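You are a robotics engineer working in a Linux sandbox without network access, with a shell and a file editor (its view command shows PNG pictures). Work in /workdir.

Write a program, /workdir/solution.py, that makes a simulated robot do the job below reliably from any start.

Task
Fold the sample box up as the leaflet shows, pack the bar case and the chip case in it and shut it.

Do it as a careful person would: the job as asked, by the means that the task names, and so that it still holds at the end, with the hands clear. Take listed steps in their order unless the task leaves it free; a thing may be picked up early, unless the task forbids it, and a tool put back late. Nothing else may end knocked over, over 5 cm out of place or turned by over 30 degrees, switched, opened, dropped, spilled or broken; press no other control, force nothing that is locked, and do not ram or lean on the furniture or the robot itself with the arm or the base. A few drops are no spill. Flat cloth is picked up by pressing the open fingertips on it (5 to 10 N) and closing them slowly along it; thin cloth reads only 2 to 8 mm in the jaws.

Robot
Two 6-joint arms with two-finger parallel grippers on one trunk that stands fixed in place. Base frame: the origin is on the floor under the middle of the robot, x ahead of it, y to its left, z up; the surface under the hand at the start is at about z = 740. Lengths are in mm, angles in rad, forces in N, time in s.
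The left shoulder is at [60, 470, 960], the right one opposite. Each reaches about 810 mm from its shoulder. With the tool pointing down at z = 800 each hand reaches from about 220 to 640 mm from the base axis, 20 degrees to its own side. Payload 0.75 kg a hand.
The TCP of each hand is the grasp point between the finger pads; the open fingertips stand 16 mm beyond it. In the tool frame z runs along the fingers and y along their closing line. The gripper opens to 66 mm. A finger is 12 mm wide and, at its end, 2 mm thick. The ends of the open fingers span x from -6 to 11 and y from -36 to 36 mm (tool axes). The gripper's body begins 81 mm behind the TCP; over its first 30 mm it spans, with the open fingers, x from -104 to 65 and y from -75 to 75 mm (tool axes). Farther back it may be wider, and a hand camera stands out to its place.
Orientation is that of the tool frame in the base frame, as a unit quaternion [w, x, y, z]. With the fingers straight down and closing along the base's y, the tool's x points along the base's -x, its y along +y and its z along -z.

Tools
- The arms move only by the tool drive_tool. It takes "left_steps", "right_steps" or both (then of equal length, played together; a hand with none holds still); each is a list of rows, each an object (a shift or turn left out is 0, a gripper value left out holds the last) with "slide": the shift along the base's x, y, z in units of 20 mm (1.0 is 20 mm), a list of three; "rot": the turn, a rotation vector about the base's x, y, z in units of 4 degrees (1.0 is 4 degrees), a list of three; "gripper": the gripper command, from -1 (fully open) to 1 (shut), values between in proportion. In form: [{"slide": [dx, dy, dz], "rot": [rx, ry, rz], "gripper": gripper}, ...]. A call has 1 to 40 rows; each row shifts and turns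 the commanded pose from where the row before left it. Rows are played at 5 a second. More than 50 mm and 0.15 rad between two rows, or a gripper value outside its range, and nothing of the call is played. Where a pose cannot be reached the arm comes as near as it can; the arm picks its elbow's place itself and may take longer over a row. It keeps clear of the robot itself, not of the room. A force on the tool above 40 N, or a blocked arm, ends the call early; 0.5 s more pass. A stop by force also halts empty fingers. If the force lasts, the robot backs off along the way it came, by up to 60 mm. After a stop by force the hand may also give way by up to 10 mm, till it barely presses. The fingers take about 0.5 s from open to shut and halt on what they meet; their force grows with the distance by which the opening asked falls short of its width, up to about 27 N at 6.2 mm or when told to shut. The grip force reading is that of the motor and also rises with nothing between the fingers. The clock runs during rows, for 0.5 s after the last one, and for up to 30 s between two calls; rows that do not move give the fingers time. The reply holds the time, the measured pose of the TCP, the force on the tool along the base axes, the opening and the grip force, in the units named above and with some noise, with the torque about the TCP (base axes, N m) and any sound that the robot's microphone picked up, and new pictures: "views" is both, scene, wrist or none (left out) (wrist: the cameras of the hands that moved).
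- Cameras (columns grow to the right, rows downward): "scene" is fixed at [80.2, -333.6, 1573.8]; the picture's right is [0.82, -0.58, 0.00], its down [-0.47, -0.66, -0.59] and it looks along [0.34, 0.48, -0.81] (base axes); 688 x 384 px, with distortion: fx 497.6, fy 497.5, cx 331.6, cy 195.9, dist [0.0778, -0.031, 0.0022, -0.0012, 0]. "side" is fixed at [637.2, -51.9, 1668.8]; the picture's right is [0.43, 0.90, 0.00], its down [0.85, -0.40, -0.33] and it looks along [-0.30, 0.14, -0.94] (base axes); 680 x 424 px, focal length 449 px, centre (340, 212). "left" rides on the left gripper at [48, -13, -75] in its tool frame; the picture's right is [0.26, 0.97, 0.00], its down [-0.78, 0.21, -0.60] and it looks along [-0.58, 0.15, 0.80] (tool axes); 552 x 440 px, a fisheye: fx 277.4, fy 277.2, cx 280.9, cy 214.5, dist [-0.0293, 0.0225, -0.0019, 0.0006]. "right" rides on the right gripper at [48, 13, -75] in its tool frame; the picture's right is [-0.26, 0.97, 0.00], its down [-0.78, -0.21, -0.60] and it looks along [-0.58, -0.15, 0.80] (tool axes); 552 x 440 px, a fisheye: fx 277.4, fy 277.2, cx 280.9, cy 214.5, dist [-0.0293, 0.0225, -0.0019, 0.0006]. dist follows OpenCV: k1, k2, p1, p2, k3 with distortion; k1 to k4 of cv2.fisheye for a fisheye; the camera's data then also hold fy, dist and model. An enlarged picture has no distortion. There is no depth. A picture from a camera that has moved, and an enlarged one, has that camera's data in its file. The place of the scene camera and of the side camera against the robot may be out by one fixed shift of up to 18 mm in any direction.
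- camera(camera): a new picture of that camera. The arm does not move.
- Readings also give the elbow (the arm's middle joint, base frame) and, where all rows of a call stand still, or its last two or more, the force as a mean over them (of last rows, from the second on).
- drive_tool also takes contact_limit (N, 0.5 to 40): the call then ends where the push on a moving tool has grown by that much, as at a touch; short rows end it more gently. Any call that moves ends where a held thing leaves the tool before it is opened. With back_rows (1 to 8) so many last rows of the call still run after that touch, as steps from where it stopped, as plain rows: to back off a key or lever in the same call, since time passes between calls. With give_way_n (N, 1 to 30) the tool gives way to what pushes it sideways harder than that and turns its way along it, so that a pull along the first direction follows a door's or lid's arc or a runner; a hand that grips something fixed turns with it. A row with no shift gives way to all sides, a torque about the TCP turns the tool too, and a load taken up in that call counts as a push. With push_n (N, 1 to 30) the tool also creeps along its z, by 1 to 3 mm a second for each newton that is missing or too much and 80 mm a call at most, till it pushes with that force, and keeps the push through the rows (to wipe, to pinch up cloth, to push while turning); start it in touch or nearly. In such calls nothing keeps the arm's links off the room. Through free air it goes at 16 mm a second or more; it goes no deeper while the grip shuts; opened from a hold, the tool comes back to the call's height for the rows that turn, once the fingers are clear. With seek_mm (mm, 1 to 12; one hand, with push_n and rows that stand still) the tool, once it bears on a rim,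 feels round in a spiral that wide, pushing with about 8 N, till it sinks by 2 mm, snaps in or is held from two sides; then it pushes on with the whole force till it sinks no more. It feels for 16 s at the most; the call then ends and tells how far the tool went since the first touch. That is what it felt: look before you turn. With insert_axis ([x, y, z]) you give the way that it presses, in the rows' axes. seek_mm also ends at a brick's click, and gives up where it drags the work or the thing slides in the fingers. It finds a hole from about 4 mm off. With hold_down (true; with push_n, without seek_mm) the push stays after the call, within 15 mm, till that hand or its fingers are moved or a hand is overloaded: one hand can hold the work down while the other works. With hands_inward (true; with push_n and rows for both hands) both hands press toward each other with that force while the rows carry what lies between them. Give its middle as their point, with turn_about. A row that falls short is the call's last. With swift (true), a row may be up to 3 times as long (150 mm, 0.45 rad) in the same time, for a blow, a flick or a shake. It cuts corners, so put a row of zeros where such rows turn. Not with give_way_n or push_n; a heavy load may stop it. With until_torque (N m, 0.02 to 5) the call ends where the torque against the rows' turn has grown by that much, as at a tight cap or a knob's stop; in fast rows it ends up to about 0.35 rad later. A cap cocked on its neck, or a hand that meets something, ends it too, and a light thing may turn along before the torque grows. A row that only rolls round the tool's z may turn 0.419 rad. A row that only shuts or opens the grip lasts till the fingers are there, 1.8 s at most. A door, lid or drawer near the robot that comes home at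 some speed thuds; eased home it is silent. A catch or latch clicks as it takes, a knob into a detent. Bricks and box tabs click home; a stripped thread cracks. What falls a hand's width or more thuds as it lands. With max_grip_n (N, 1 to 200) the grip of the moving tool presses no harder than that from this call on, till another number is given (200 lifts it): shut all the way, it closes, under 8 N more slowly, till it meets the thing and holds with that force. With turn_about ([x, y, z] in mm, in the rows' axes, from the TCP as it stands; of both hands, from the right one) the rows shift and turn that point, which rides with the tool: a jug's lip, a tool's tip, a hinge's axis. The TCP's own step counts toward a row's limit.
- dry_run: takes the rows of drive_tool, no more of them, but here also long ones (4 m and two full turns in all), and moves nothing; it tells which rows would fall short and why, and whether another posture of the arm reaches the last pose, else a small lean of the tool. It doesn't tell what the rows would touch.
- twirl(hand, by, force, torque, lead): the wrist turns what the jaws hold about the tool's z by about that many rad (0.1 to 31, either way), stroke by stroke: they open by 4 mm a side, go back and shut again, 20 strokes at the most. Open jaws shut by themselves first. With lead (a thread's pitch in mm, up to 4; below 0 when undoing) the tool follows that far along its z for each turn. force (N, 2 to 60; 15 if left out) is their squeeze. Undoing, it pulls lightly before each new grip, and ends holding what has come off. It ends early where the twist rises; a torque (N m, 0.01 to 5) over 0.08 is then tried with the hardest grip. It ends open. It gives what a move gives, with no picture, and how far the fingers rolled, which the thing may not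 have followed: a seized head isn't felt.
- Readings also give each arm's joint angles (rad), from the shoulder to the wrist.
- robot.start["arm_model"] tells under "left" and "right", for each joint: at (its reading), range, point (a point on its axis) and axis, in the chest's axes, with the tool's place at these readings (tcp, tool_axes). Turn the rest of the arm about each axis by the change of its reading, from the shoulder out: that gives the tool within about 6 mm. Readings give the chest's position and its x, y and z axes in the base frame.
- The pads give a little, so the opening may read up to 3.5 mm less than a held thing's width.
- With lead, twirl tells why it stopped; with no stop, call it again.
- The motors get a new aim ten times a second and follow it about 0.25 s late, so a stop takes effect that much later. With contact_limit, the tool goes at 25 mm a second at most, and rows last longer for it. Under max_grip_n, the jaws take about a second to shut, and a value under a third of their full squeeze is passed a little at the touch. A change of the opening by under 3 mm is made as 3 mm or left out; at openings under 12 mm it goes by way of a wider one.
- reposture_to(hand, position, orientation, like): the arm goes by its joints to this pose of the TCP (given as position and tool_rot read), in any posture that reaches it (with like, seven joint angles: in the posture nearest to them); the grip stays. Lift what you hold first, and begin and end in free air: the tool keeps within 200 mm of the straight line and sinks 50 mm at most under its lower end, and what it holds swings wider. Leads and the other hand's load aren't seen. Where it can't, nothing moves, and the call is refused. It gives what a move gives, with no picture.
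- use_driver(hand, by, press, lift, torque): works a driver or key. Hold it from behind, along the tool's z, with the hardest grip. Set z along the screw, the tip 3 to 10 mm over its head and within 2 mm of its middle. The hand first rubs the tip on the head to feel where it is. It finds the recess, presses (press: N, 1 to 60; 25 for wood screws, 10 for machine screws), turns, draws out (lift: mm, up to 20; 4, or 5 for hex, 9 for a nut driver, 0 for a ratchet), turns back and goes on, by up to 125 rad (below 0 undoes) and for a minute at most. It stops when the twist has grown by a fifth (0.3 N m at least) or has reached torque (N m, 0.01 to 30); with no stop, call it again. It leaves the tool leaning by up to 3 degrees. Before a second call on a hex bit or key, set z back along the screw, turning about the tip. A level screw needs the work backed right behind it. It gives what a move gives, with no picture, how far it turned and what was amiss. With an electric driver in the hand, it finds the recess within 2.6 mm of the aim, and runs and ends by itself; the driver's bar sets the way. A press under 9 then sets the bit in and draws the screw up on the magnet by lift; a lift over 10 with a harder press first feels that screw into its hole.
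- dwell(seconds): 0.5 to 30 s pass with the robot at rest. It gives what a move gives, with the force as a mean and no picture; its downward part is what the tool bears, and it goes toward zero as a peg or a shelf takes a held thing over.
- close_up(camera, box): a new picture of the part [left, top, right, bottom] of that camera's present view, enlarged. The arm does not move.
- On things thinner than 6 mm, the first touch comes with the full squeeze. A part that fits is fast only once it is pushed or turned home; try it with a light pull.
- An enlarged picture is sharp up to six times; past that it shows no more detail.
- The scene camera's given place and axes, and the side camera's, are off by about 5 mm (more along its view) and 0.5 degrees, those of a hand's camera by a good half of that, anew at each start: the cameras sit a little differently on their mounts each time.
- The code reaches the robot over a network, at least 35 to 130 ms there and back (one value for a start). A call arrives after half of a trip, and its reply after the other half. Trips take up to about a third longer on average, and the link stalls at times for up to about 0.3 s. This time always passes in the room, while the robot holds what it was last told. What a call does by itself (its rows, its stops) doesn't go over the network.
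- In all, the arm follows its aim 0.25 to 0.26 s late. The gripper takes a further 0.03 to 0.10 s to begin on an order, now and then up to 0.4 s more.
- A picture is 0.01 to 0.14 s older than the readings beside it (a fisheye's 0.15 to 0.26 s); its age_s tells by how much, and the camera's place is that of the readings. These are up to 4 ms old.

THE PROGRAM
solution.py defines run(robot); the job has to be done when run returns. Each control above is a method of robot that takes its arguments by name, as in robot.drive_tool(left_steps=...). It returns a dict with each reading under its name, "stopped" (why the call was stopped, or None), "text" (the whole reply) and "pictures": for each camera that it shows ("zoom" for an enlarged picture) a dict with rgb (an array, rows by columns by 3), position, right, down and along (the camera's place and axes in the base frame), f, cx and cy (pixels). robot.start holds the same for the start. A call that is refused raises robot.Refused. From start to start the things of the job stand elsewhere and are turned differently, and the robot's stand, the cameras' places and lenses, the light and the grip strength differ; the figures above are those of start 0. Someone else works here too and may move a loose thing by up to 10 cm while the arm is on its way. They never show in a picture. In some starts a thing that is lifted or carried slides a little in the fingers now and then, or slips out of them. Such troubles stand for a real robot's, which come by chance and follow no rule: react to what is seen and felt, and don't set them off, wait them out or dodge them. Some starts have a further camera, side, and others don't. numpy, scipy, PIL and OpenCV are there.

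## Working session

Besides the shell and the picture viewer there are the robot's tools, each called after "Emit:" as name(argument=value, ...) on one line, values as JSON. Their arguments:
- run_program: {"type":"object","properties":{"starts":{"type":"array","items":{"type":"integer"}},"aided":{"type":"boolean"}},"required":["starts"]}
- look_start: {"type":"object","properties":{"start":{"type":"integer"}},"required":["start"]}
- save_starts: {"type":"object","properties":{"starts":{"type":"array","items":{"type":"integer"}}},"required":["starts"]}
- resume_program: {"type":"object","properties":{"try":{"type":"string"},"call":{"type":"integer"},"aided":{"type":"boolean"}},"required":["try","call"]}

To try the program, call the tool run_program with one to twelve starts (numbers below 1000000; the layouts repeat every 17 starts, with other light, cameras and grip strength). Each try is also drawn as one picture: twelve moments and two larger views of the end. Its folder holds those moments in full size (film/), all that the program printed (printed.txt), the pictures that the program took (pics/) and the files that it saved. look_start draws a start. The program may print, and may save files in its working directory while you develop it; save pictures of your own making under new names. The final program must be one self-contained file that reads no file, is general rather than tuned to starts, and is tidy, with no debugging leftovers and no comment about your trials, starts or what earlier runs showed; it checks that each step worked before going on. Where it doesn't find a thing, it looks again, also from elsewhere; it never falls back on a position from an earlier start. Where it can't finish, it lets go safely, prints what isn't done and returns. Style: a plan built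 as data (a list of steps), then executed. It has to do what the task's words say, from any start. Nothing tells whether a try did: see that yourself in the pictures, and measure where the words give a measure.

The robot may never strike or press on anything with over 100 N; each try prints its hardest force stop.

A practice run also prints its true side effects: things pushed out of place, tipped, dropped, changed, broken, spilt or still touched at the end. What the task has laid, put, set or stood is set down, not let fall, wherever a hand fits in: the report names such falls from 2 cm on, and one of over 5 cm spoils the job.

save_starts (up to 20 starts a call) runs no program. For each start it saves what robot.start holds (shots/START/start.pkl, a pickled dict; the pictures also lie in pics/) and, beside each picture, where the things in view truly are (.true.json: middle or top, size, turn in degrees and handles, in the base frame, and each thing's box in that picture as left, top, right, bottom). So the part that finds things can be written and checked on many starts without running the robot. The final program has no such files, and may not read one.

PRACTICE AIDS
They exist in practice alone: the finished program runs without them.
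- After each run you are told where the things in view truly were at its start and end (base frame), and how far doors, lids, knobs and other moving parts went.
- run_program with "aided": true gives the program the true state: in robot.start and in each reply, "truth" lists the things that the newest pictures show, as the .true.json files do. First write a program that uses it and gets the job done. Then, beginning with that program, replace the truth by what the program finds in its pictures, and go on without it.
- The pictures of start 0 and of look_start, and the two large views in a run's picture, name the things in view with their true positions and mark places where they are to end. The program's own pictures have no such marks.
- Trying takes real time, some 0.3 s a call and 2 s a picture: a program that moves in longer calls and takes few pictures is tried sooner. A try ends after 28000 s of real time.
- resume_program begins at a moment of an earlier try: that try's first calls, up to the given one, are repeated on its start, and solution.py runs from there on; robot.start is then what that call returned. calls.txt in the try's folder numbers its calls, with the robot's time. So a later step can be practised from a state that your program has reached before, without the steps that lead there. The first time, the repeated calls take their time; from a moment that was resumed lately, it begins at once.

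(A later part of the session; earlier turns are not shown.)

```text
truly, at the start (base frame, mm): sample box middle [464.0, 90.0, 741.0], turned -26.0 degrees; bar case middle [354.0, -173.0, 748.0], turned -145.0 degrees; sample box inside top [465.0, 92.0, 743.0], turned -26.0 degrees; chip case middle [600.0, -103.0, 748.0], turned -177.0 degrees; sample box left side middle [374.0, 134.0, 741.0], turned to -0.0 degrees (shut 90.0, open 0.0); sample box left back ear middle [410.0, 209.0, 741.0], turned to 0.0 degrees (shut 90.0, open 0.0); sample box left front ear middle [338.0, 60.0, 741.0], turned to -0.0 degrees (shut 90.0, open 0.0); sample box back wall middle [502.0, 168.0, 741.0], turned to -0.0 degrees (shut 90.0, open 0.0); sample box front wall middle [427.0, 13.0, 741.0], turned to -0.0 degrees (shut 90.0, open 0.0); sample box left lid wing middle [460.0, 280.0, 741.0], turned to 0.0 degrees (shut 90.0, open 0.0); sample box wall top middle [413.0, -16.0, 741.0], turned to -0.0 degrees (shut 90.0, open 0.0); sample box lid middle [537.0, 240.0, 741.0], turned to -0.0 degrees (shut 90.0, open 0.0); sample box right side middle [555.0, 46.0, 741.0], turned to -0.0 degrees (shut 90.0, open 0.0); sample box inner wall middle [399.0, -45.0, 741.0], turned to -0.0 degrees (shut 90.0, open 0.0); sample box right back ear middle [591.0, 121.0, 741.0], turned to 0.0 degrees (shut 90.0, open 0.0); sample box right front ear middle [519.0, -28.0, 741.0], turned to -0.0 degrees (shut 90.0, open 0.0)
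truly, at the end (base frame, mm): sample box middle [364.0, -24.0, 741.0], turned 1.0 degrees; bar case middle [365.0, -4.0, 767.0], turned -1.0 degrees; sample box inside top [364.0, -23.0, 743.0], turned 1.0 degrees; chip case middle [364.0, -24.0, 751.0], turned 91.0 degrees; sample box right back ear middle [405.0, 30.0, 771.0], turned to 88.9 degrees (shut 90.0, open 0.0); sample box inner wall middle [364.0, -74.0, 770.0], turned to 84.5 degrees (shut 90.0, open 0.0); sample box wall top middle [364.0, -78.0, 799.0], turned to 94.8 degrees (shut 90.0, open 0.0); sample box left back ear middle [321.0, 29.0, 771.0], turned to 89.1 degrees (shut 90.0, open 0.0); sample box front wall middle [364.0, -81.0, 771.0], turned to 89.5 degrees (shut 90.0, open 0.0); sample box right side middle [435.0, -24.0, 771.0], turned to 89.8 degrees (shut 90.0, open 0.0); sample box back wall middle [363.0, 55.0, 759.0], turned to 37.8 degrees (shut 90.0, open 0.0); sample box left side middle [292.0, -25.0, 771.0], turned to 89.8 degrees (shut 90.0, open 0.0); sample box lid middle [362.0, 89.0, 827.0], turned to 39.6 degrees (shut 90.0, open 0.0); sample box right lid wing middle [428.0, 71.0, 834.0], turned to 94.4 degrees (shut 90.0, open 0.0); sample box left lid wing middle [297.0, 70.0, 834.0], turned to 93.4 degrees (shut 90.0, open 0.0); sample box lid flap middle [362.0, 87.0, 898.0], turned to 46.5 degrees (shut 90.0, open 0.0)
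truly, parts that move: sample box left side turns from 90 (shut) to 0 (open) degrees: -0 at the start, -0 to 148.5 on the way, 89.8 at the end; sample box left back ear turns from 90 (shut) to 0 (open) degrees: 0 at the start, -27.8 to 153.9 on the way, 89.1 at the end; sample box left front ear turns from 90 (shut) to 0 (open) degrees: -0 at the start, -27.8 to 153.2 on the way, 89.6 at the end; sample box back wall turns from 90 (shut) to 0 (open) degrees: -0 at the start, -0.5 to 90.6 on the way, 37.8 at the end; sample box front wall turns from 90 (shut) to 0 (open) degrees: -0 at the start, -1.8 to 90.5 on the way, 89.5 at the end; sample box left lid wing turns from 90 (shut) to 0 (open) degrees: 0 at the start, 0 to 158.2 on the way, 93.4 at the end; sample box wall top turns from 90 (shut) to 0 (open) degrees: -0 at the start, -1 to 97.8 on the way, 94.8 at the end; sample box lid turns from 90 (shut) to 0 (open) degrees: -0 at the start, -0.1 to 88.4 on the way, 39.6 at the end
shut the box: the sample box is not as it was
shut the box: stopped in row 3 (right hand): the force on the tool passed its limit at 43 N (the readings are 
shut the box: stopped in row 3 (right hand): the force on the tool passed its limit at 46 N (the readings are 
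shut the box: stopped in row 3 (right hand): the force on the tool passed its limit at 41 N (the readings are 
Not done: shut the box

start 45: the program ran to its end; ended at 1050 s after 581 calls; force stops 0; side effects: none; picture: runs/062_start45/film.png
truly, at the start (base frame, mm): sample box middle [429.0, 132.0, 741.0], turned 14.0 degrees; bar case middle [560.0, -152.0, 748.0], turned 158.0 degrees; sample box inside top [429.0, 134.0, 743.0], turned 14.0 degrees; chip case middle [363.0, -133.0, 748.0], turned 108.0 degrees; sample box left side middle [331.0, 108.0, 741.0], turned to -0.0 degrees (shut 90.0, open 0.0); sample box left front ear middle [352.0, 28.0, 741.0], turned to -0.0 degrees (shut 90.0, open 0.0); sample box left back ear middle [311.0, 188.0, 741.0], turned to 0.0 degrees (shut 90.0, open 0.0); sample box front wall middle [450.0, 49.0, 741.0], turned to -0.0 degrees (shut 90.0, open 0.0); sample box back wall middle [408.0, 216.0, 741.0], turned to -0.0 degrees (shut 90.0, open 0.0); sample box wall top middle [458.0, 18.0, 741.0], turned to -0.0 degrees (shut 90.0, open 0.0); sample box inner wall middle [466.0, -13.0, 741.0], turned to -0.0 degrees (shut 90.0, open 0.0); sample box left lid wing middle [304.0, 275.0, 741.0], turned to 0.0 degrees (shut 90.0, open 0.0); sample box right side middle [527.0, 157.0, 741.0], turned to -0.0 degrees (shut 90.0, open 0.0); sample box lid middle [389.0, 294.0, 741.0], turned to -0.0 degrees (shut 90.0, open 0.0); sample box right front ear middle [547.0, 77.0, 741.0], turned to -0.0 degrees (shut 90.0, open 0.0); sample box right back ear middle [506.0, 237.0, 741.0], turned to 0.0 degrees (shut 90.0, open 0.0)
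truly, at the end (base frame, mm): sample box wall top middle [363.0, -72.0, 799.0], turned to 94.8 degrees (shut 90.0, open 0.0); sample box front wall middle [363.0, -76.0, 771.0], turned to 89.6 degrees (shut 90.0, open 0.0); sample box inner wall middle [363.0, -69.0, 770.0], turned to 84.5 degrees (shut 90.0, open 0.0); sample box lid flap middle [363.0, -64.0, 772.0], turned to 86.0 degrees (shut 90.0, open 0.0); sample box back wall middle [358.0, 39.0, 771.0], turned to 87.9 degrees (shut 90.0, open 0.0); sample box lid middle [360.0, -12.0, 798.0], turned to 93.8 degrees (shut 90.0, open 0.0); sample box left back ear middle [317.0, 33.0, 770.0], turned to 89.5 degrees (shut 90.0, open 0.0); sample box left lid wing middle [294.0, -17.0, 778.0], turned to 91.7 degrees (shut 90.0, open 0.0); sample box left side middle [290.0, -22.0, 771.0], turned to 91.1 degrees (shut 90.0, open 0.0); sample box right side middle [432.0, -15.0, 771.0], turned to 90.8 degrees (shut 90.0, open 0.0); leaflet middle [694.0, 182.0, 873.0], turned -96.0 degrees
truly, parts that move: sample box left side turns from 90 (shut) to 0 (open) degrees: -0 at the start, -0 to 148.1 on the way, 91.1 at the end; sample box left front ear turns from 90 (shut) to 0 (open) degrees: -0 at the start, -27.4 to 152.9 on the way, 89.6 at the end; sample box left back ear turns from 90 (shut) to 0 (open) degrees: 0 at the start, -27.7 to 153.3 on the way, 89.5 at the end; sample box front wall turns from 90 (shut) to 0 (open) degrees: -0 at the start, -5.6 to 90.5 on the way, 89.6 at the end; sample box back wall turns from 90 (shut) to 0 (open) degrees: -0 at the start, -1.5 to 90.6 on the way, 87.9 at the end; sample box wall top turns from 90 (shut) to 0 (open) degrees: -0 at the start, -0.9 to 97.8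 on the way, 94.8 at the end; sample box inner wall turns from 90 (shut) to 0 (open) degrees: -0 at the start, -0 to 103 on the way, 84.5 at the end; sample box left lid wing turns from 90 (shut) to 0 (open) degrees: 0 at the start, 0 to 159.1 on the way, 91.7 at the end
fold up the near side: the near side stands at 3 degrees
shut the box: the sample box is not as it was

start 49: the program ran to its end; ended at 1203 s after 667 calls; force stops 1, the hardest at 51 N; side effects: sb bars is still touched; picture: runs/062_start49/film.png
truly, at the start (base frame, mm): sample box middle [482.0, 217.0, 741.0], turned 162.0 degrees; bar case middle [377.0, -119.0, 748.0], turned 175.0 degrees; sample box inside top [482.0, 215.0, 743.0], turned 162.0 degrees; chip case middle [505.0, -125.0, 748.0], turned -88.0 degrees; sample box lid flap middle [406.0, -13.0, 741.0], turned to -0.0 degrees (shut 90.0, open 0.0); sample box right back ear middle [361.0, 170.0, 741.0], turned to 0.0 degrees (shut 90.0, open 0.0); sample box right side middle [387.0, 249.0, 741.0], turned to -0.0 degrees (shut 90.0, open 0.0); sample box lid middle [430.0, 59.0, 741.0], turned to -0.0 degrees (shut 90.0, open 0.0); sample box right lid wing middle [346.0, 84.0, 741.0], turned to 0.0 degrees (shut 90.0, open 0.0); sample box back wall middle [455.0, 135.0, 741.0], turned to -0.0 degrees (shut 90.0, open 0.0); sample box right front ear middle [413.0, 327.0, 741.0], turned to -0.0 degrees (shut 90.0, open 0.0); sample box left lid wing middle [511.0, 29.0, 741.0], turned to 0.0 degrees (shut 90.0, open 0.0); sample box front wall middle [509.0, 298.0, 741.0], turned to -0.0 degrees (shut 90.0, open 0.0); sample box wall top middle [520.0, 329.0, 741.0], turned to -0.0 degrees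 (shut 90.0, open 0.0); sample box left back ear middle [551.0, 107.0, 741.0], turned to 0.0 degrees (shut 90.0, open 0.0); sample box left side middle [578.0, 185.0, 741.0], turned to -0.0 degrees (shut 90.0, open 0.0)
truly, at the end (base frame, mm): sample box middle [367.0, 24.0, 741.0], turned -180.0 degrees; bar case middle [373.0, 22.0, 767.0], turned 180.0 degrees; sample box inside top [367.0, 23.0, 743.0], turned -180.0 degrees; chip case middle [365.0, 21.0, 751.0], turned 89.0 degrees; sample box left back ear middle [409.0, -29.0, 770.0], turned to 89.3 degrees (shut 90.0, open 0.0); sample box right back ear middle [326.0, -29.0, 770.0], turned to 89.3 degrees (shut 90.0, open 0.0); sample box inner wall middle [367.0, 74.0, 770.0], turned to 84.4 degrees (shut 90.0, open 0.0); sample box wall top middle [367.0, 78.0, 799.0], turned to 94.9 degrees (shut 90.0, open 0.0); sample box back wall middle [368.0, -52.0, 763.0], turned to 47.2 degrees (shut 90.0, open 0.0); sample box left side middle [438.0, 24.0, 771.0], turned to 91.3 degrees (shut 90.0, open 0.0); sample box front wall middle [367.0, 81.0, 771.0], turned to 89.5 degrees (shut 90.0, open 0.0); sample box right side middle [297.0, 24.0, 771.0], turned to 91.3 degrees (shut 90.0, open 0.0); sample box lid middle [368.0, -64.0, 835.0], turned to 51.4 degrees (shut 90.0, open 0.0); sample box left lid wing middle [434.0, -44.0, 835.0], turned to 92.0 degrees (shut 90.0, open 0.0); sample box right lid wing middle [301.0, -44.0, 835.0], turned to 92.4 degrees (shut 90.0, open 0.0); sample box lid flap middle [368.0, -37.0, 900.0], turned to 45.1 degrees (shut 90.0, open 0.0)
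truly, parts that move: sample box lid flap turns from 90 (shut) to 0 (open) degrees: -0 at the start, -2.8 to 110.4 on the way, 45.1 at the end; sample box right back ear turns from 90 (shut) to 0 (open) degrees: 0 at the start, -36.1 to 153 on the way, 89.3 at the end; sample box right side turns from 90 (shut) to 0 (open) degrees: -0 at the start, -0 to 150.6 on the way, 91.3 at the end; sample box lid turns from 90 (shut) to 0 (open) degrees: -0 at the start, -1.9 to 89.2 on the way, 51.4 at the end; sample box right lid wing turns from 90 (shut) to 0 (open) degrees: 0 at the start, 0 to 160 on the way, 92.4 at the end; sample box back wall turns from 90 (shut) to 0 (open) degrees: -0 at the start, -1 to 90.6 on the way, 47.2 at the end; sample box right front ear turns from 90 (shut) to 0 (open) degrees: -0 at the start, -35.8 to 153.3 on the way, 89.6 at the end; sample box left lid wing turns from 90 (shut) to 0 (open) degrees: 0 at the start, 0 to 159.1 on the way, 92 at the end
fold up the near side: the near side stands at 6 degrees
shut the box: the sample box is not as it was
shut the box: the lid stands at 54 degrees
shut the box: the lid is caught on the way down
shut the box: stopped in row 2 (left hand): the force on the tool passed its limit at 51 N (the readings are f
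Not done: shut the box

start 50: the program ran to its end; ended at 1113 s after 633 calls; force stops 3, the hardest at 51 N; side effects: sb bars is still touched; picture: runs/062_start50/film.png
truly, at the start (base frame, mm): sample box middle [523.0, 218.0, 741.0], turned -22.0 degrees; bar case middle [328.0, -10.0, 748.0], turned 92.0 degrees; sample box inside top [524.0, 220.0, 743.0], turned -22.0 degrees; chip case middle [596.0, -53.0, 748.0], turned 110.0 degrees; sample box left front ear middle [399.0, 179.0, 741.0], turned to -0.0 degrees (shut 90.0, open 0.0); sample box left side middle [430.0, 256.0, 741.0], turned to -0.0 degrees (shut 90.0, open 0.0); sample box left back ear middle [460.0, 332.0, 741.0], turned to 0.0 degrees (shut 90.0, open 0.0); sample box front wall middle [491.0, 139.0, 741.0], turned to -0.0 degrees (shut 90.0, open 0.0); sample box wall top middle [479.0, 109.0, 741.0], turned to -0.0 degrees (shut 90.0, open 0.0); sample box inner wall middle [467.0, 79.0, 741.0], turned to -0.0 degrees (shut 90.0, open 0.0); sample box back wall middle [555.0, 298.0, 741.0], turned to -0.0 degrees (shut 90.0, open 0.0); sample box left lid wing middle [505.0, 407.0, 741.0], turned to 0.0 degrees (shut 90.0, open 0.0); sample box right front ear middle [586.0, 104.0, 741.0], turned to -0.0 degrees (shut 90.0, open 0.0); sample box right side middle [617.0, 181.0, 741.0], turned to -0.0 degrees (shut 90.0, open 0.0); sample box lid middle [585.0, 373.0, 741.0], turned to -0.0 degrees (shut 90.0, open 0.0); sample box right back ear middle [647.0, 258.0, 741.0], turned to 0.0 degrees (shut 90.0, open 0.0)
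truly, at the end (base frame, mm): sample box middle [358.0, -13.0, 741.0], turned -2.0 degrees; bar case middle [360.0, 12.0, 767.0], turned 177.0 degrees; sample box inside top [358.0, -12.0, 743.0], turned -2.0 degrees; chip case middle [357.0, -12.0, 751.0], turned -92.0 degrees; sample box right back ear middle [402.0, 39.0, 771.0], turned to 89.1 degrees (shut 90.0, open 0.0); sample box left back ear middle [318.0, 42.0, 771.0], turned to 88.5 degrees (shut 90.0, open 0.0); sample box inner wall middle [356.0, -63.0, 770.0], turned to 84.5 degrees (shut 90.0, open 0.0); sample box wall top middle [356.0, -67.0, 799.0], turned to 94.8 degrees (shut 90.0, open 0.0); sample box right side middle [430.0, -16.0, 771.0], turned to 89.8 degrees (shut 90.0, open 0.0); sample box back wall middle [360.0, 66.0, 759.0], turned to 37.9 degrees (shut 90.0, open 0.0); sample box left side middle [286.0, -11.0, 771.0], turned to 89.8 degrees (shut 90.0, open 0.0); sample box lid middle [362.0, 100.0, 828.0], turned to 40.1 degrees (shut 90.0, open 0.0); sample box right lid wing middle [427.0, 79.0, 834.0], turned to 92.2 degrees (shut 90.0, open 0.0); sample box left lid wing middle [296.0, 83.0, 834.0], turned to 94.6 degrees (shut 90.0, open 0.0); sample box lid flap middle [361.0, 98.0, 898.0], turned to 43.7 degrees (shut 90.0, open 0.0)
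truly, parts that move: sample box left front ear turns from 90 (shut) to 0 (open) degrees: -0 at the start, -28.7 to 152.9 on the way, 89.6 at the end; sample box left side turns from 90 (shut) to 0 (open) degrees: -0 at the start, -0 to 149 on the way, 89.8 at the end; sample box left back ear turns from 90 (shut) to 0 (open) degrees: 0 at the start, -29.1 to 153 on the way, 88.5 at the end; sample box front wall turns from 90 (shut) to 0 (open) degrees: -0 at the start, -2.5 to 90.5 on the way, 89.5 at the end; sample box wall top turns from 90 (shut) to 0 (open) degrees: -0 at the start, -1.1 to 97.4 on the way, 94.8 at the end; sample box inner wall turns from 90 (shut) to 0 (open) degrees: -0 at the start, -0 to 107.2 on the way, 84.5 at the end; sample box back wall turns from 90 (shut) to 0 (open) degrees: -0 at the start, -0.6 to 90.5 on the way, 37.9 at the end; sample box left lid wing turns from 90 (shut) to 0 (open) degrees: 0 at the start, 0 to 160.2 on the way, 94.6 at the end
fold up the near side: the near side stands at 5 degrees
shut the box: the sample box is not as it was
shut the box: stopped in row 3 (right hand): the force on the tool passed its limit at 47 N (the readings are 
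shut the box: stopped in row 2 (right hand): the force on the tool passed its limit at 51 N (the readings are 
shut the box: stopped in row 3 (right hand): the force on the tool passed its limit at 48 N (the readings are 
Not done: shut the box
```

```bash
cd /workdir && wc -l src/*.py hooks.py && cat src/6_job.py
```

```text
  168 src/1_geometry.py
  111 src/2_models.py
  237 src/3_sight.py
  180 src/4_moving.py
   90 src/5_tracking.py
  657 src/6_job.py
   98 hooks.py
 1541 total
# ---------------------------------------------------------------- the job

U, V, Z = np.eye(3)
SIGN = {'far': 1, 'near': -1, 'back': 1, 'front': -1}
STATIONS = [((330, 300, 215), -60), ((300, 230, 240), 70), ((330, 130, 240), 0), ((400, 200, 240), -130)]
SIDINGS = [Frame((285, -370, 90)), Frame((455, -370, 90))]

Hold = namedtuple('Hold', 'role point lean force opening heading twist', defaults=[56, 90, 0])
ON_FRONT_WALL = Hold('front', (0, -120, 1), 28, 18)
ON_BACK_WALL = Hold('back', (0, 100, 1), 28, 18)
BY_FAR_SIDE = Hold('back', (72, 20, 41), 30, 16, 44)
IN_BASE = Hold('front', (0, 0, 1), 22, 18)
OVER_INNER_WALL = Hold('front', (0, -48, 61), 55, 16)
ON_WALL_TOP = Hold('front', (0, -51, 61), 62, 14)


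def toward(angle):
    """The direction of a panel behind the base that has turned up by an angle."""
    return vec(0, cos(angle), sin(angle))


def on_lid(wall, lid, along, off=0):
    """A point along the lid from its hinge, and off it to the outside."""
    return vec(0, 56.5, 1.5) + 58.1 * toward(wall) + along * toward(wall + lid) + off * toward(wall + lid - 90)


class Job:
    def __init__(self, robot):
        self.rig = Rig(robot)
        self.box = sample_box()
        self.cases = {'bar case': case('bar case', 95, 50, BLUE), 'chip case': case('chip case', 80, 52, RED)}
        self.tracker = Tracker(self.rig, [self.box, *self.cases.values()])
        self.holding, self.attempt = None, 0

    def hand(self, role):
        return self.rig.hands['left' if SIGN[role] == self.box.mirror else 'right']

    # ------------------------------------------------------------ looking

    def look(self, hand, thing, *creases, wide=False):
        """Bring a thing's pose up to date from where a hand is, searching the named creases widely."""
        view = self.tracker.view(hand.side)
        self.tracker.loosen(thing, *((25, 8) if wide else (4, 1.5)))
        for crease in creases:
            thing.angles[crease], thing.doubts[crease] = scan(thing, view, crease), 8.0
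        agrees = self.tracker.update(thing, hand.side, view, wide)
        thing.doubts.update(dict.fromkeys(creases, 3.0))
        if not agrees:
            raise Trouble(f'the {thing.name} is not as it was')

    def expect(self, hand, crease, angle, least, most=130):
        """Check that a crease has come to rest near an angle."""
        self.box.angles[crease] = angle
        self.look(hand, self.box, crease)
        if not least <= self.box.angles[crease] <= most:
            raise Trouble(f'the {crease} stands at {self.box.angles[crease]:.0f} degrees')

    def expect_card(self, hand, panel):
        if not 0.8 < hand.width < 4:
            raise Trouble(f'the {panel} is not in the jaws')

    def find(self, things, yaws):
        """Search for things with every camera, if need be with the hands elsewhere."""
        for station in STATIONS:
            self.clear_hands(station)
            views = [self.tracker.view(camera) for camera in self.tracker.whites]
            things = [thing for thing in things if not self.tracker.search(thing, views, yaws, 520)]
            if not things:
                return
        raise Trouble(f'the {things[0].name} is nowhere to be seen')

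    def study(self, hand, stations, wide=False):
        """Learn a hand's errors from pictures of the flat blank in different postures."""
        good = 0
        for place, heading, lean in stations:
            hand.travel(hand.own.at(place, rot_x(-lean) @ rot_z(heading) @ DOWN, 66))
            view = self.tracker.view(hand.side)
            self.tracker.eyes[hand.side].refine(view)
            good += self.tracker.update(self.box, hand.side, view, wide and not good)
        self.withdraw(hand)
        if good < 2:
            raise Trouble(f'the {hand.side} hand does not see the blank clearly')

    def survey(self):
        self.box.mirror = 1
        self.find([self.box], range(-180, 180, 6))
        yaw = self.box.pose[2]
        if abs(yaw) > 90:
            self.box.mirror, self.box.pose[2] = -1, yaw - 180 * np.sign(yaw)
        for hand in self.rig.hands.values():
            self.study(hand, [((330, 200, 220), -50, 0), ((330, 70, 200), 0, 15), ((360, 80, 220), 50, 0)], wide=True)
        self.find(self.cases.values(), range(0, 180, 8))

    def calibrate(self):
        for hand in self.rig.hands.values():
            self.study(hand, [((370, 170, 150), -90, 15), ((330, 60, 130), -20, 40), ((370, 0, 150), 60, 25),
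                              ((370, 90, 120), 0, 0), ((420, 60, 150), -130, 10)])

    # ------------------------------------------------------------ coming and going

    def rise(self, hand):
        hand.rise(max(130, self.box.extent()[2] + 35) if hand is self.hand('back') else 130)

    def withdraw(self, hand, station=STATIONS[0]):
        place, heading = station
        pose = hand.own.at(place, rot_z(heading) @ DOWN, 66)
        if norm(pose.in_room()[0] - hand.aim()[0]) > 15:
            self.rise(hand)
            hand.travel(pose)

    def clear_hands(self, station=STATIONS[0]):
        self.release()
        for hand in self.rig.hands.values():
            self.withdraw(hand, station)

    def approach(self, hand, pose, height=60):
        """Come down to a pose, with a last look from above it."""
        hand.travel(pose.shifted(0, 0, height))
        self.look(hand, pose.frame)
        hand.go(pose, rest=1)
        hand.settle()

    def holding_pose(self, hold):
        s = SIGN[hold.role]
        axes = rot_z(hold.twist) @ rot_x(-s * hold.lean) @ rot_z(hold.heading * s) @ DOWN
        return self.box.at(hold.point + 5 * axes[:, 0] * np.sign(axes[2, 0]), axes, hold.opening)

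    def press(self, hold):
        hand, pose = self.hand(hold.role), self.holding_pose(hold)
        self.approach(hand, pose if hold == BY_FAR_SIDE else pose.shifted(0, 0, 5), 45)
        self.holding = hold
        if hold == BY_FAR_SIDE:
            hand.jaws(0)
            self.expect_card(hand, 'far side')
        hand.work(pose.opened(None), push=-hold.force * Z, rest=2)

    def release(self):
        """Lift the holding hand clear before it moves aside, so that it does not drag the box."""
        if self.holding:
            hold, self.holding = self.holding, None
            hand = self.hand(hold.role)
            hand.work(hand.here().shifted(0, 0, 1 if hold == BY_FAR_SIDE else 8), rest=1)
            if hold == BY_FAR_SIDE:
                hand.jaws(24, rest=2)
            hand.rise(130)

    def hold(self, hold):
        """Have one hand keep the box down at the workplace."""
        if hold == self.holding:
            return
        same_hand = hold and self.holding and hold.role == self.holding.role
        self.release()
        if hold:
            if not same_hand:
                self.centre()
            self.press(hold)

    def slide(self, place):
        """Draw the box along the table under pressing fingertips, a little too far, as they slip on it."""
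        roles = ['front'] if self.box.angles['back wall'] > 15 else ['front', 'back']
        holds = [Hold(role, (0, 5, 2), lean, 10, 12, twist=-self.box.mirror * self.box.pose[2])
                 for role in roles for lean in (10, 20, 32)]
        hold = max(holds, key=lambda h: min(self.hand(h.role).ease(self.holding_pose(h)), 0.3) - h.lean / 500)
        hand, way = self.hand(hold.role), place - self.box.pose[:2]
        self.press(hold)
        hand.work(hand.here().shifted(*1.12 * way + 3 * unit(way), 0), push=-hold.force * Z, speed=50, rest=1)
        self.box.pose[:2] = place

    def straighten(self):
        """Pin the base with one hand while the other pushes the blank's farther end round by its edge."""
        twist = -self.box.mirror * self.box.pose[2]
        role, other, edge = ('back', 'front', vec(61, 238, 0)) if twist > 0 else ('front', 'back', vec(70, -150, 0))
        hand, axes = self.hand(role), rot_z(twist) @ rot_x(-12 * SIGN[role]) @ rot_z(90 * SIGN[role]) @ DOWN
        start = self.box.at(edge + 10 * U, axes, 0)
        arc = [self.box.at(rot_z(turn) @ edge, axes) for turn in np.linspace(0, twist + np.sign(twist), 6)]
        self.press(Hold(other, (0, 0, 2), 25, 8, 12, twist=twist))
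        self.approach(hand, start.shifted(0, 0, 4))
        hand.work(start, *arc, push=-4 * Z, speed=50, rest=2)
        hand.work(arc[-1].shifted(2, 0, 12))
        self.box.pose[2] = 0
        self.withdraw(hand)

    def centre(self):
        """Bring the box to where both hands reach all of it, keeping it from swinging out to the leaflet.

        Till its near side is up, it has to lie far enough out for a hand to fit between it and the robot.
        """
        x, slack, skew = (382, 7, 5) if self.box.angles['near side'] < 60 else (358, 14, 10)
        for turn in range(9):
            self.clear_hands()
            for hand in self.rig.hands.values():
                self.look(hand, self.box, wide=turn > 0)
            crooked = abs(self.box.pose[2]) > skew and self.box.angles['front wall'] < 15
            place = vec(np.clip(505 - self.box.extent()[0], 300, x) if crooked else x, 0)
            if (np.abs(place - self.box.pose[:2]) > (20 if crooked else slack, 15)).any():
                self.slide(place)
            elif crooked:
                self.straighten()
            else:
                return
        raise Trouble('the box does not come to the workplace')

    # ------------------------------------------------------------ folding

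    def lift_edge(self, hand, crease, edge, outward, axes, span):
        """Pinch a flat panel between its free edge and a fingertip pressed down behind its crease, and roll it up."""
        def pinch(roll, opening, height=0):
            pivot = vec(*edge, CARD + height) - span * outward
            return self.box.at(pivot, about(np.cross(outward, Z), roll) @ axes, opening, -outward)

        if self.box.angles[crease] >= 6:
            return
        wide, push = min(66, span + 4), -14 * Z - 3 * outward
        self.approach(hand, pinch(-1.5, wide, 5))
        hand.work(pinch(-1.5, wide), push=-14 * Z, speed=30, rest=1)
        hand.work(pinch(-1.5, span - 1.5).opened(span - 5), push=push, rest=3)
        hand.work(*[pinch(roll, span - 2).opened(None) for roll in np.linspace(5, 30, 5)], push=0.75 * push, rest=18)
        hand.work(pinch(30, 66, 2), rest=2)
        hand.work(pinch(10, 66, 10), pinch(5, 66, 45), rest=1)
        self.expect(hand, crease, 13, 6)

    def fold_side(self, end):
        """Lift a side, get a fingertip under it and bend it far over, as it springs back by a third."""
        hand, crease, s = self.hand('back'), f'{end} side', SIGN[end]
        axes = rot_x(-15) @ rot_z(-90) @ DOWN

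        def tip(u, z, lean):
            return self.box.at((s * u, 25, z), rot_y(s * lean) @ axes, 66, s * U)

        def behind(angle, lean):
            return tip(71.5 + 46 * cos(angle) + 1.5 * sin(angle), 1.5 + 46 * sin(angle) - 1.5 * cos(angle), lean)

        self.lift_edge(hand, crease, (s * 129.5, 25), s * U, axes, 64.5)
        hand.travel(tip(135, 45 if self.box.angles[crease] < 30 else 80, 3))
        hand.go(tip(135, 3, 3), rest=1)
        arc = [behind(angle, lean) for angle, lean in ((45, 6), (60, 6), (80, 3), (100, 0), (120, 0), (139, 0))]
        hand.work(tip(124, 3, 4), tip(116, 18, 6), *arc, speed=60)
        hand.work(behind(150, -5), push=(10 + 3 * self.attempt) * vec(-s * sin(146), 0, cos(146)), speed=30, rest=1)
        self.rig.wait(10)
        hand.work(*arc[-2:0:-1], tip(100, 110, 0), speed=80, rest=1)
        for ear in ('back', 'front'):
            self.box.angles[f'{end} {ear} ear'], self.box.doubts[f'{end} {ear} ear'] = -8, 8.0
        self.expect(hand, crease, 87, 83)

    def fold_ear(self, end, role):
        """Grip an ear from above and swing it far round its crease."""
        hand, crease, s, e = self.hand(role), f'{end} {role} ear', SIGN[end], SIGN[role]

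        def swung(angle, opening=None):
            side = self.box.angles[f'{end} side']
            up, inward = vec(s * cos(side), 0, sin(side)), vec(-s * sin(side), 0, cos(side))
            point = vec(s * 71.5, e * 53.3, 1.5) + 33 * up + 45 * (e * cos(angle) * V + sin(angle) * inward)
            return self.box.at(point, rot_z(s * e * (angle - 90)) @ DOWN, opening)

        start = self.box.angles[crease]
        self.approach(hand, swung(start, 50), 65)
        hand.jaws(0)
        self.expect_card(hand, crease)
        hand.work(*[swung(angle) for angle in np.arange(153, start, -6.2)[::-1]])
        self.rig.wait(9)
        self.expect_card(hand, crease)
        hand.work(*[swung(angle) for angle in np.linspace(146, 92, 10)])
        hand.jaws(20, rest=1)
        hand.work(swung(92).shifted(0, 0, 80), rest=1)
        self.expect(hand, crease, 91, 84)

    def raise_front_wall(self):
        """Lift the inner wall's edge, get a fingertip under it and push the front wall up against the ears."""
        hand = self.hand('front')

        def tip(v, z, lean=35, opening=52):
            return self.box.at((50, v, z), rot_x(lean) @ DOWN, opening, -V)

        arc = [tip(-56.5 - 50 * cos(angle) - 1.5 * sin(angle), 1.5 + 50 * sin(angle) - 1.5 * cos(angle), lean)
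               for angle, lean in ((55, 35), (75, 33), (93, 30))]
        if self.box.angles['front wall'] > 38:
            return
        self.lift_edge(hand, 'inner wall', (50, -180.3), -V, DOWN, 62.5)
        hand.travel(tip(-192, 50, 20, 60))
        hand.go(tip(-188, 3), rest=1)
        hand.work(tip(-170, 3), tip(-160, 25), tip(-143, 48), tip(-110, 44), *arc, speed=45)
        self.rig.wait(6)
        hand.work(arc[1], arc[0], tip(-110, 50, 35, 60), tip(-150, 110, 35, 60), rest=1)
        self.expect(hand, 'front wall', 50, 38)

    def roll_in_inner_wall(self):
        """Push the inner wall over the ears and down, then rock it against the front wall in a pinch."""
        hand = self.hand('front')

        def behind(wall, inner, lean, along=40, off=0):
            top = wall + np.clip(inner - wall - 22, 0, 95)
            point = (vec(-14, -56.5, 1.5) + 57.8 * toward(180 - wall) + 6.9 * toward(180 - top)
                     + along * toward(180 - inner) + (1.5 + off) * toward(270 - inner))
            return self.box.at(point, rot_x(lean) @ DOWN, 66 if inner < 170 else min(66, (point[1] + 60) / cos(lean)), V)

        def pinch(lean, opening):
            return self.box.at((-14, -58, 13), rot_x(lean) @ DOWN, opening, -V)

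        if self.box.angles['front wall'] > 80:
            return
        if self.box.angles['wall top'] < 25:
            above, down = (48, 58, 42, 70, 35), [(48, 58, 42, 48, 35), (48, 58, 42, 40, 12)]
            over = [(52, 64, 42), (62, 80, 40), (75, 105, 40), (86, 130, 36, 44), (90, 155, 30, 46)]
        else:
            above, down, over = (52, 162, 35, 35, 60), [(52, 162, 35, 52, 8)], [(75, 170, 30, 48, 4)]
< truncated lines 315-367 >
... it and draw lid and back wall up by it."""
        hand = self.hand('back')

        def tip(v, z):
            return self.box.at((0, v, z), rot_x(-46) @ DOWN, 40, V)

        if self.box.angles['back wall'] < 15:
            self.lift_edge(hand, 'flap', (0, 267.5), V, DOWN, 58)
            hand.travel(tip(282, 40))
            hand.go(tip(277, 4), rest=1)
            stages = [(0, 14, 30), (3, 30, 25), (40, 28, 10), (70, 12, 5), (95, 0, 0)]
            hand.work(tip(258, 3), self.on_flap(*stages[0], 40), speed=40)
        else:
            stages = [self.chain(), (70, 12, 5), (95, 0, 0)]
            self.reach_flap(hand)
        hand.jaws(0)
        self.expect_card(hand, 'flap')
        self.lead_flap(hand, *stages)
        self.rig.wait(8)
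        self.expect_card(hand, 'flap')
        self.lead_flap(hand, (95, 0, 0), (58, 8, 5))
        hand.jaws(40, rest=2)
        hand.work(self.on_flap(58, 8, 5, 40, 80))
        self.box.angles.update({'lid': 7, 'flap': 5})
        self.box.doubts.update({'lid': 3.0, 'flap': 3.0})
        self.box.angles['back wall'] = 44
        self.expect(self.see_profile(), 'back wall', 44, 33)

    def fold_wing(self, end):
        """Twist a wing up in the grip, then pinch it flat against the lid, as it springs back far."""
        hand, crease, s = self.see_profile('back wall', 'lid'), f'{end} wing', SIGN[end]
        wall, lid, _ = self.chain()
        along, inward = toward(wall + lid), toward(wall + lid + 90)

        def gripped(angle, opening=None, back=0):
            point = on_lid(wall, lid, 66 + back) + s * (66.7 + 40 * cos(angle)) * U + 40 * sin(angle) * inward
            return self.box.at(point, tool_axes(-along, s * sin(angle) * U - cos(angle) * inward), opening)

        def between(wing, rest, back=0):
            middle, across = np.array([wing + rest, wing - rest]) @ np.array([s * U, inward]) / 2
            return self.box.at(on_lid(wall, lid, 70 + back) + middle, tool_axes(-along, -across), min(66, 2 * norm(across)))

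        def pinched(angle, off=0, back=0):
            wing = vec(66.7 + 37 * cos(angle) + 3 * sin(angle), 37 * sin(angle) - 3 * cos(angle) - off)
            rest = vec(np.interp(angle, (45, 90, 120, 160), (60, 52, 44, 34)),
                       np.interp(angle, (45, 90, 120, 145), (-18, -12, -5, -1.5)) - off)
            return between(wing, rest, back)

        start = self.box.angles[crease]
        if start < 55:
            hand.travel(gripped(start, 60, 100))
            hand.go(gripped(start, 60), rest=1)
            hand.jaws(0)
            self.expect_card(hand, crease)
            hand.work(*[gripped(angle) for angle in np.arange(118, start, -6)[::-1]])
            self.rig.wait(3)
            self.expect_card(hand, crease)
            hand.work(*[gripped(angle) for angle in np.linspace(112, 66, 9)])
            hand.jaws(30, rest=1)
            hand.work(gripped(66, 30, 100))
            self.box.angles[crease], self.box.doubts[crease] = 66, 5.0
        hand.travel(pinched(45, 45, 90))
        hand.work(pinched(45, 45), pinched(45))
        hand.work(*[pinched(angle) for angle in range(52, 158, 7)], rest=2)
        self.rig.wait(8 + 4 * self.attempt)
        hand.work(*[between(vec(36, 57), vec(36, -8), back) for back in (0, 95)], rest=1)
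        self.expect(hand, crease, 92, 85)

    def reach_flap(self, hand):
        hand.travel(self.on_flap(*self.chain(), 60, 80))
        hand.go(self.on_flap(*self.chain(), 60), rest=1)

    def fold_flap(self):
        """Bend the flap square, but no farther: it is its spring against the inner wall that keeps the lid shut."""
        hand = self.see_profile('back wall')
        self.reach_flap(hand)
        hand.jaws(0)
        self.expect_card(hand, 'flap')
        self.lead_flap(hand, self.chain(), (36, 6, 97))
        self.rig.wait(7)
        self.lead_flap(hand, (36, 6, 97), (42, 7, 55))
        hand.jaws(40, rest=2)
        hand.work(self.on_flap(42, 7, 55, 40, 70))
        self.box.angles['flap'] = 54
        self.expect(self.see_profile('back wall'), 'flap', 54, 42)

    # ------------------------------------------------------------ the cases

    def grip_pose(self, frame, heading, lean, height=6.0):
        return frame.at((0, 0, height), rot_z(heading) @ rot_y(-lean) @ DOWN, 66 if frame.level == TABLE else 61)

    def pick(self, thing, leans, floor=CARD):
        """Grip a case across its width; one that lies too far off is first drawn nearer by its top."""
        hand = self.rig.hands['right']
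        if self.attempt:
            thing.level = TABLE
            self.find([thing], range(0, 180, 8))
            thing.level += floor * (norm((thing.pose - self.box.pose)[:2]) < 45)
        for _ in range(5):
            heading, lean = max(((heading, lean) for heading in (0, 180) for lean in leans),
                                key=lambda way: min(hand.ease(self.grip_pose(thing, *way)), 0.25) - way[1] / 500)
            pose, before = self.grip_pose(thing, heading, lean), thing.pose.copy()
            if hand.ease(pose) < 0.05:
                self.draw_nearer(hand, thing)
                continue
            hand.travel(pose.shifted(0, 0, 75))
            self.look(hand, thing, wide=True)
            if norm(thing.pose - before) < 12:
                break
        else:
            raise Trouble(f'the {thing.name} is out of reach')
        hand.go(pose.shifted(0, 0, 18), rest=1)
        hand.settle()
        self.look(hand, thing)
        hand.work(pose, speed=60)
        hand.jaws(0, rest=4)
        if not 44 < hand.width < 56:
            raise Trouble(f'the {thing.name} is not in the jaws')
        hand.picked_at = pose.opened(None)
        return hand, lean

    def draw_nearer(self, hand, thing):
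        way = unit(hand.arm.points[1][:2] - thing.pose[:2])
        heading = np.degrees(np.arctan2(-way[1], -way[0])) - thing.pose[2]

        def on_top(height, lean=32):
            return thing.at((0, 0, 15 + height), rot_z(heading) @ rot_y(-lean) @ DOWN, 30)

        hand.travel(on_top(75))
        self.look(hand, thing, wide=True)
        self.approach(hand, on_top(6), 25)
        hand.work(on_top(0), push=(0, 0, -8), rest=1)
        thing.pose = thing.pose + np.r_[80 * way, 0]
        hand.work(on_top(0, 22), push=(0, 0, -8), speed=40, rest=2)
        hand.work(on_top(10, 22), on_top(75, 15), rest=1)
        self.look(hand, thing, wide=True)

    def put(self, hand, thing, *way):
        """Carry a case along a way, set it down at its end and go back."""
        *way, end = [pose.opened(None) for pose in way]
        hand.rise(way[0].tips[2], speed=70)
        for pose in way:
            hand.travel(pose, speed=120)
        hand.settle()
        hand.work(end, speed=45, rest=1)
        if hand.width < 40:
            raise Trouble(f'the {thing.name} has slipped from the jaws')
        if hand.miss()[0][2] < -8:
            raise Trouble(f'the {thing.name} is caught on the way down')
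        hand.picked_at = None
        hand.jaws(hand.width + 10, rest=2)
        hand.work(*way[:0:-1], way[0].shifted(0, 0, max(0, 100 - way[0].tips[2])), rest=1)

    def set_aside(self, name):
        thing = self.cases[name]
        other, = (c for c in self.cases.values() if c is not thing)
        siding = max(SIDINGS, key=lambda frame: norm(frame.pose[:2] - other.pose[:2]))
        hand, lean = self.pick(thing, (0, 10, 20, 30))
        pose = self.grip_pose(siding, 0, lean)
        self.put(hand, thing, pose.shifted(0, 0, 28), pose)
        thing.pose = siding.pose.copy()
        self.look(hand, thing, wide=True)

    def pack(self, name, heading, floor):
        thing = self.cases[name]
        self.centre()
        hand, _ = self.pick(thing, (0,), floor)
        pose = max((self.grip_pose(self.box, heading + flip, 0, floor + 6).shifted(0, 3, 0) for flip in (0, 180)),
                   key=hand.ease)
        over_the_lid = [pose.shifted(-35, 0, self.box.extent()[2] + 22 - floor)] if hand is self.hand('back') else []
        self.put(hand, thing, *over_the_lid, pose.shifted(0, 0, 78 - floor), pose)
        thing.pose, thing.level = self.box.pose + vec(0, 0, heading), TABLE + floor
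        if locate(thing, [self.tracker.view(hand.side)], [thing.pose[2]], 12)[0] < 0.5:
            raise Trouble(f'the {name} does not lie in the box')

    # ------------------------------------------------------------ shutting

    def shut(self):
        """Raise the back wall, tip the lid over, sweep the flap in behind the inner wall and press the lid down."""
        hand = self.see_profile('back wall')

        def low(point):
            return self.box.at(point, rot_x(-55) @ DOWN, 0)

        def on(turn, along, lean, opening=0, tilt=0):
            return self.box.at(on_lid(90, turn - 90, along, 1.5), rot_x(-lean) @ rot_y(-tilt) @ DOWN, opening, V - Z)

        def round_flap(turn, flap, along, lean):
            point = on_lid(90, turn - 90, 102.8) + along * toward(turn + flap) + 1.5 * toward(turn + flap - 90)
            along_lid, opening = np.linalg.solve(np.c_[toward(turn), toward(180 - lean)][1:],
                                                 (point - on_lid(90, turn - 90, 0, 1.5))[1:])
            return on(turn, along_lid, lean, min(66, opening), 10)

        hand.travel(self.box.at((-60, 260, 190), rot_x(-25) @ DOWN, 0))
        hand.go(low((0, 230, 150)), low((0, 200, 44)), low((0, 150, 32)), rest=1)
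        hand.work(*[low(vec(0, 56.5, 1.5) + 50 * toward(a) + 1.5 * toward(a - 90)) for a in np.linspace(35, 86, 7)], speed=50)
        hand.go(*[low(on_lid(88, turn - 88, along, 2.5)) for along, turn in ((5, 100), (30, 106), (76, 114))], speed=50)
        hand.go(on(122, 78, 54), on(128, 78, 51), speed=30, rest=1)
        hand.go(*[on(129, 78, 48, opening) for opening in (16, 32, 48, 64)], on(131, 78, 35, 64, 5), on(133, 78, 22, 64, 10),
                speed=40, rest=1)
        hand.settle()
        hand.work(round_flap(134, 55, 43, 14), round_flap(135, 70, 43, 9), round_flap(136, 85, 42, 6), speed=40, push=(0, 2, 0))
        hand.work(round_flap(137, 100, 41, 4), round_flap(139, 113, 38, 3), speed=40, push=(0, 3, 0))
        hand.work(round_flap(148, 114, 28, 3), round_flap(155, 112, 20, 4), round_flap(161, 108, 13, 6), speed=40, push=(0, 3, -2))
        hand.work(on(162, 48, 10, 66, 10), speed=40, push=(0, 1, -3))
        if hand.miss()[0][2] < -13:
            raise Trouble('the lid is caught on the way down')
        holder, holder_pose, self.holding = self.hand('front'), self.holding_pose(self.holding), None
        holder.work(holder_pose.shifted(0, 0, 6), rest=1)
        holder.work(holder_pose.shifted(0, -50, 16))
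        hand.work(*[on(turn, 48, 10, 66, 10) for turn in (168, 175, 181)], speed=30, push=(0, 1, -6), rest=2)
        self.rig.wait(8)
        hand.work(on(181, 48, 10, 66, 10).shifted(0, 0, 12), speed=40)
        hand.rise(150)
        self.box.angles.update({'back wall': 89, 'lid': 92, 'flap': 88})
        self.clear_hands()
        self.rig.wait(5)
        self.expect(self.see_profile('back wall', 'lid'), 'lid', 92, 85)
        self.clear_hands()

    # ------------------------------------------------------------ when a step fails

    def let_go(self):
        """Set down what is carried, ease both grips and draw the hands back."""
        self.holding = None
        for hand in self.rig.hands.values():
            if hand.picked_at and hand.width > 40:
                self.rise(hand)
                hand.travel(hand.picked_at.shifted(0, 0, 120), speed=120)
                hand.work(hand.picked_at, speed=45, rest=1)
            hand.picked_at = None
            hand.work(hand.here().shifted(0, 0, 2).opened(min(66, hand.width + 16)), rest=3)
            if hand.here().tips[2] < 170:
                hand.back_off(70)
        for hand in self.rig.hands.values():
            hand.rise(200)
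            self.withdraw(hand)

    def take_stock(self, creases):
        """See afresh where the box is and how the creases of a failed step stand."""
        for wide in (False, True):
            try:
                for hand in self.rig.hands.values():
                    self.look(hand, self.box, *creases, wide=wide)
                return
            except Trouble:
                self.find([self.box], self.box.pose[2] + np.arange(-48, 49, 6))
        raise Trouble('the box cannot be made out')


Step = namedtuple('Step', 'title hold action arguments creases', defaults=[(), ()])
PLAN = [
    Step('find the blank', None, Job.survey),
    *[Step(f'set the {name} aside', None, Job.set_aside, (name,)) for name in ('bar case', 'chip case')],
    Step('bring the blank between the hands', None, Job.centre),
    Step('learn the errors of both hands', None, Job.calibrate),
    Step('fold up the near side', ON_FRONT_WALL, Job.fold_side, ('near',), ['near side']),
    Step('draw the box nearer', None, Job.centre),
    Step('fold up the far side', ON_FRONT_WALL, Job.fold_side, ('far',), ['far side']),
    *[Step(f'fold in the {end} {role} ear', hold, Job.fold_ear, (end, role), [f'{end} {role} ear'])
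      for role, hold, ends in (('back', ON_FRONT_WALL, ('near', 'far')), ('front', ON_BACK_WALL, ('far', 'near')))
      for end in ends],
    Step('raise the front wall', BY_FAR_SIDE, Job.raise_front_wall, (), ['front wall', 'inner wall']),
    Step('roll in the inner wall', BY_FAR_SIDE, Job.roll_in_inner_wall, (), ['front wall', 'wall top', 'inner wall']),
    Step('seat the tabs', None, Job.seat_tabs),
    Step('raise the back wall', IN_BASE, Job.raise_back_wall, (), ['back wall', 'lid', 'flap']),
    *[Step(f'fold in the {end} wing', IN_BASE, Job.fold_wing, (end,), ['back wall', f'{end} wing']) for end in ('far', 'near')],
    Step('fold in the flap', OVER_INNER_WALL, Job.fold_flap, (), ['back wall', 'flap']),
    Step('pack the chip case', None, Job.pack, ('chip case', 90, CARD)),
    Step('pack the bar case', None, Job.pack, ('bar case', 0, CARD + 16)),
    Step('shut the box', ON_WALL_TOP, Job.shut, (), ['back wall', 'lid', 'flap'])]


def carry_out(job, step):
    """Try a step a few times, letting go and looking afresh in between; return whether it was done."""
    for job.attempt in range(5):
        try:
            if job.attempt:
                job.let_go()
                if step is not PLAN[0]:
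                    job.take_stock(step.creases)
            job.hold(step.hold)
            step.action(job, *step.arguments)
            return True
        except Trouble as trouble:
            print(f'{step.title}: {trouble}')
    return False


def run(robot):
    job = Job(robot)
    for number, step in enumerate(PLAN):
        if not carry_out(job, step):
            try:
                job.let_go()
            except Trouble as trouble:
                print(f'letting go: {trouble}')
            print('Not done:', '; '.join(step.title for step in PLAN[number:]))
            return
    print('The box is folded, packed and shut.')
```

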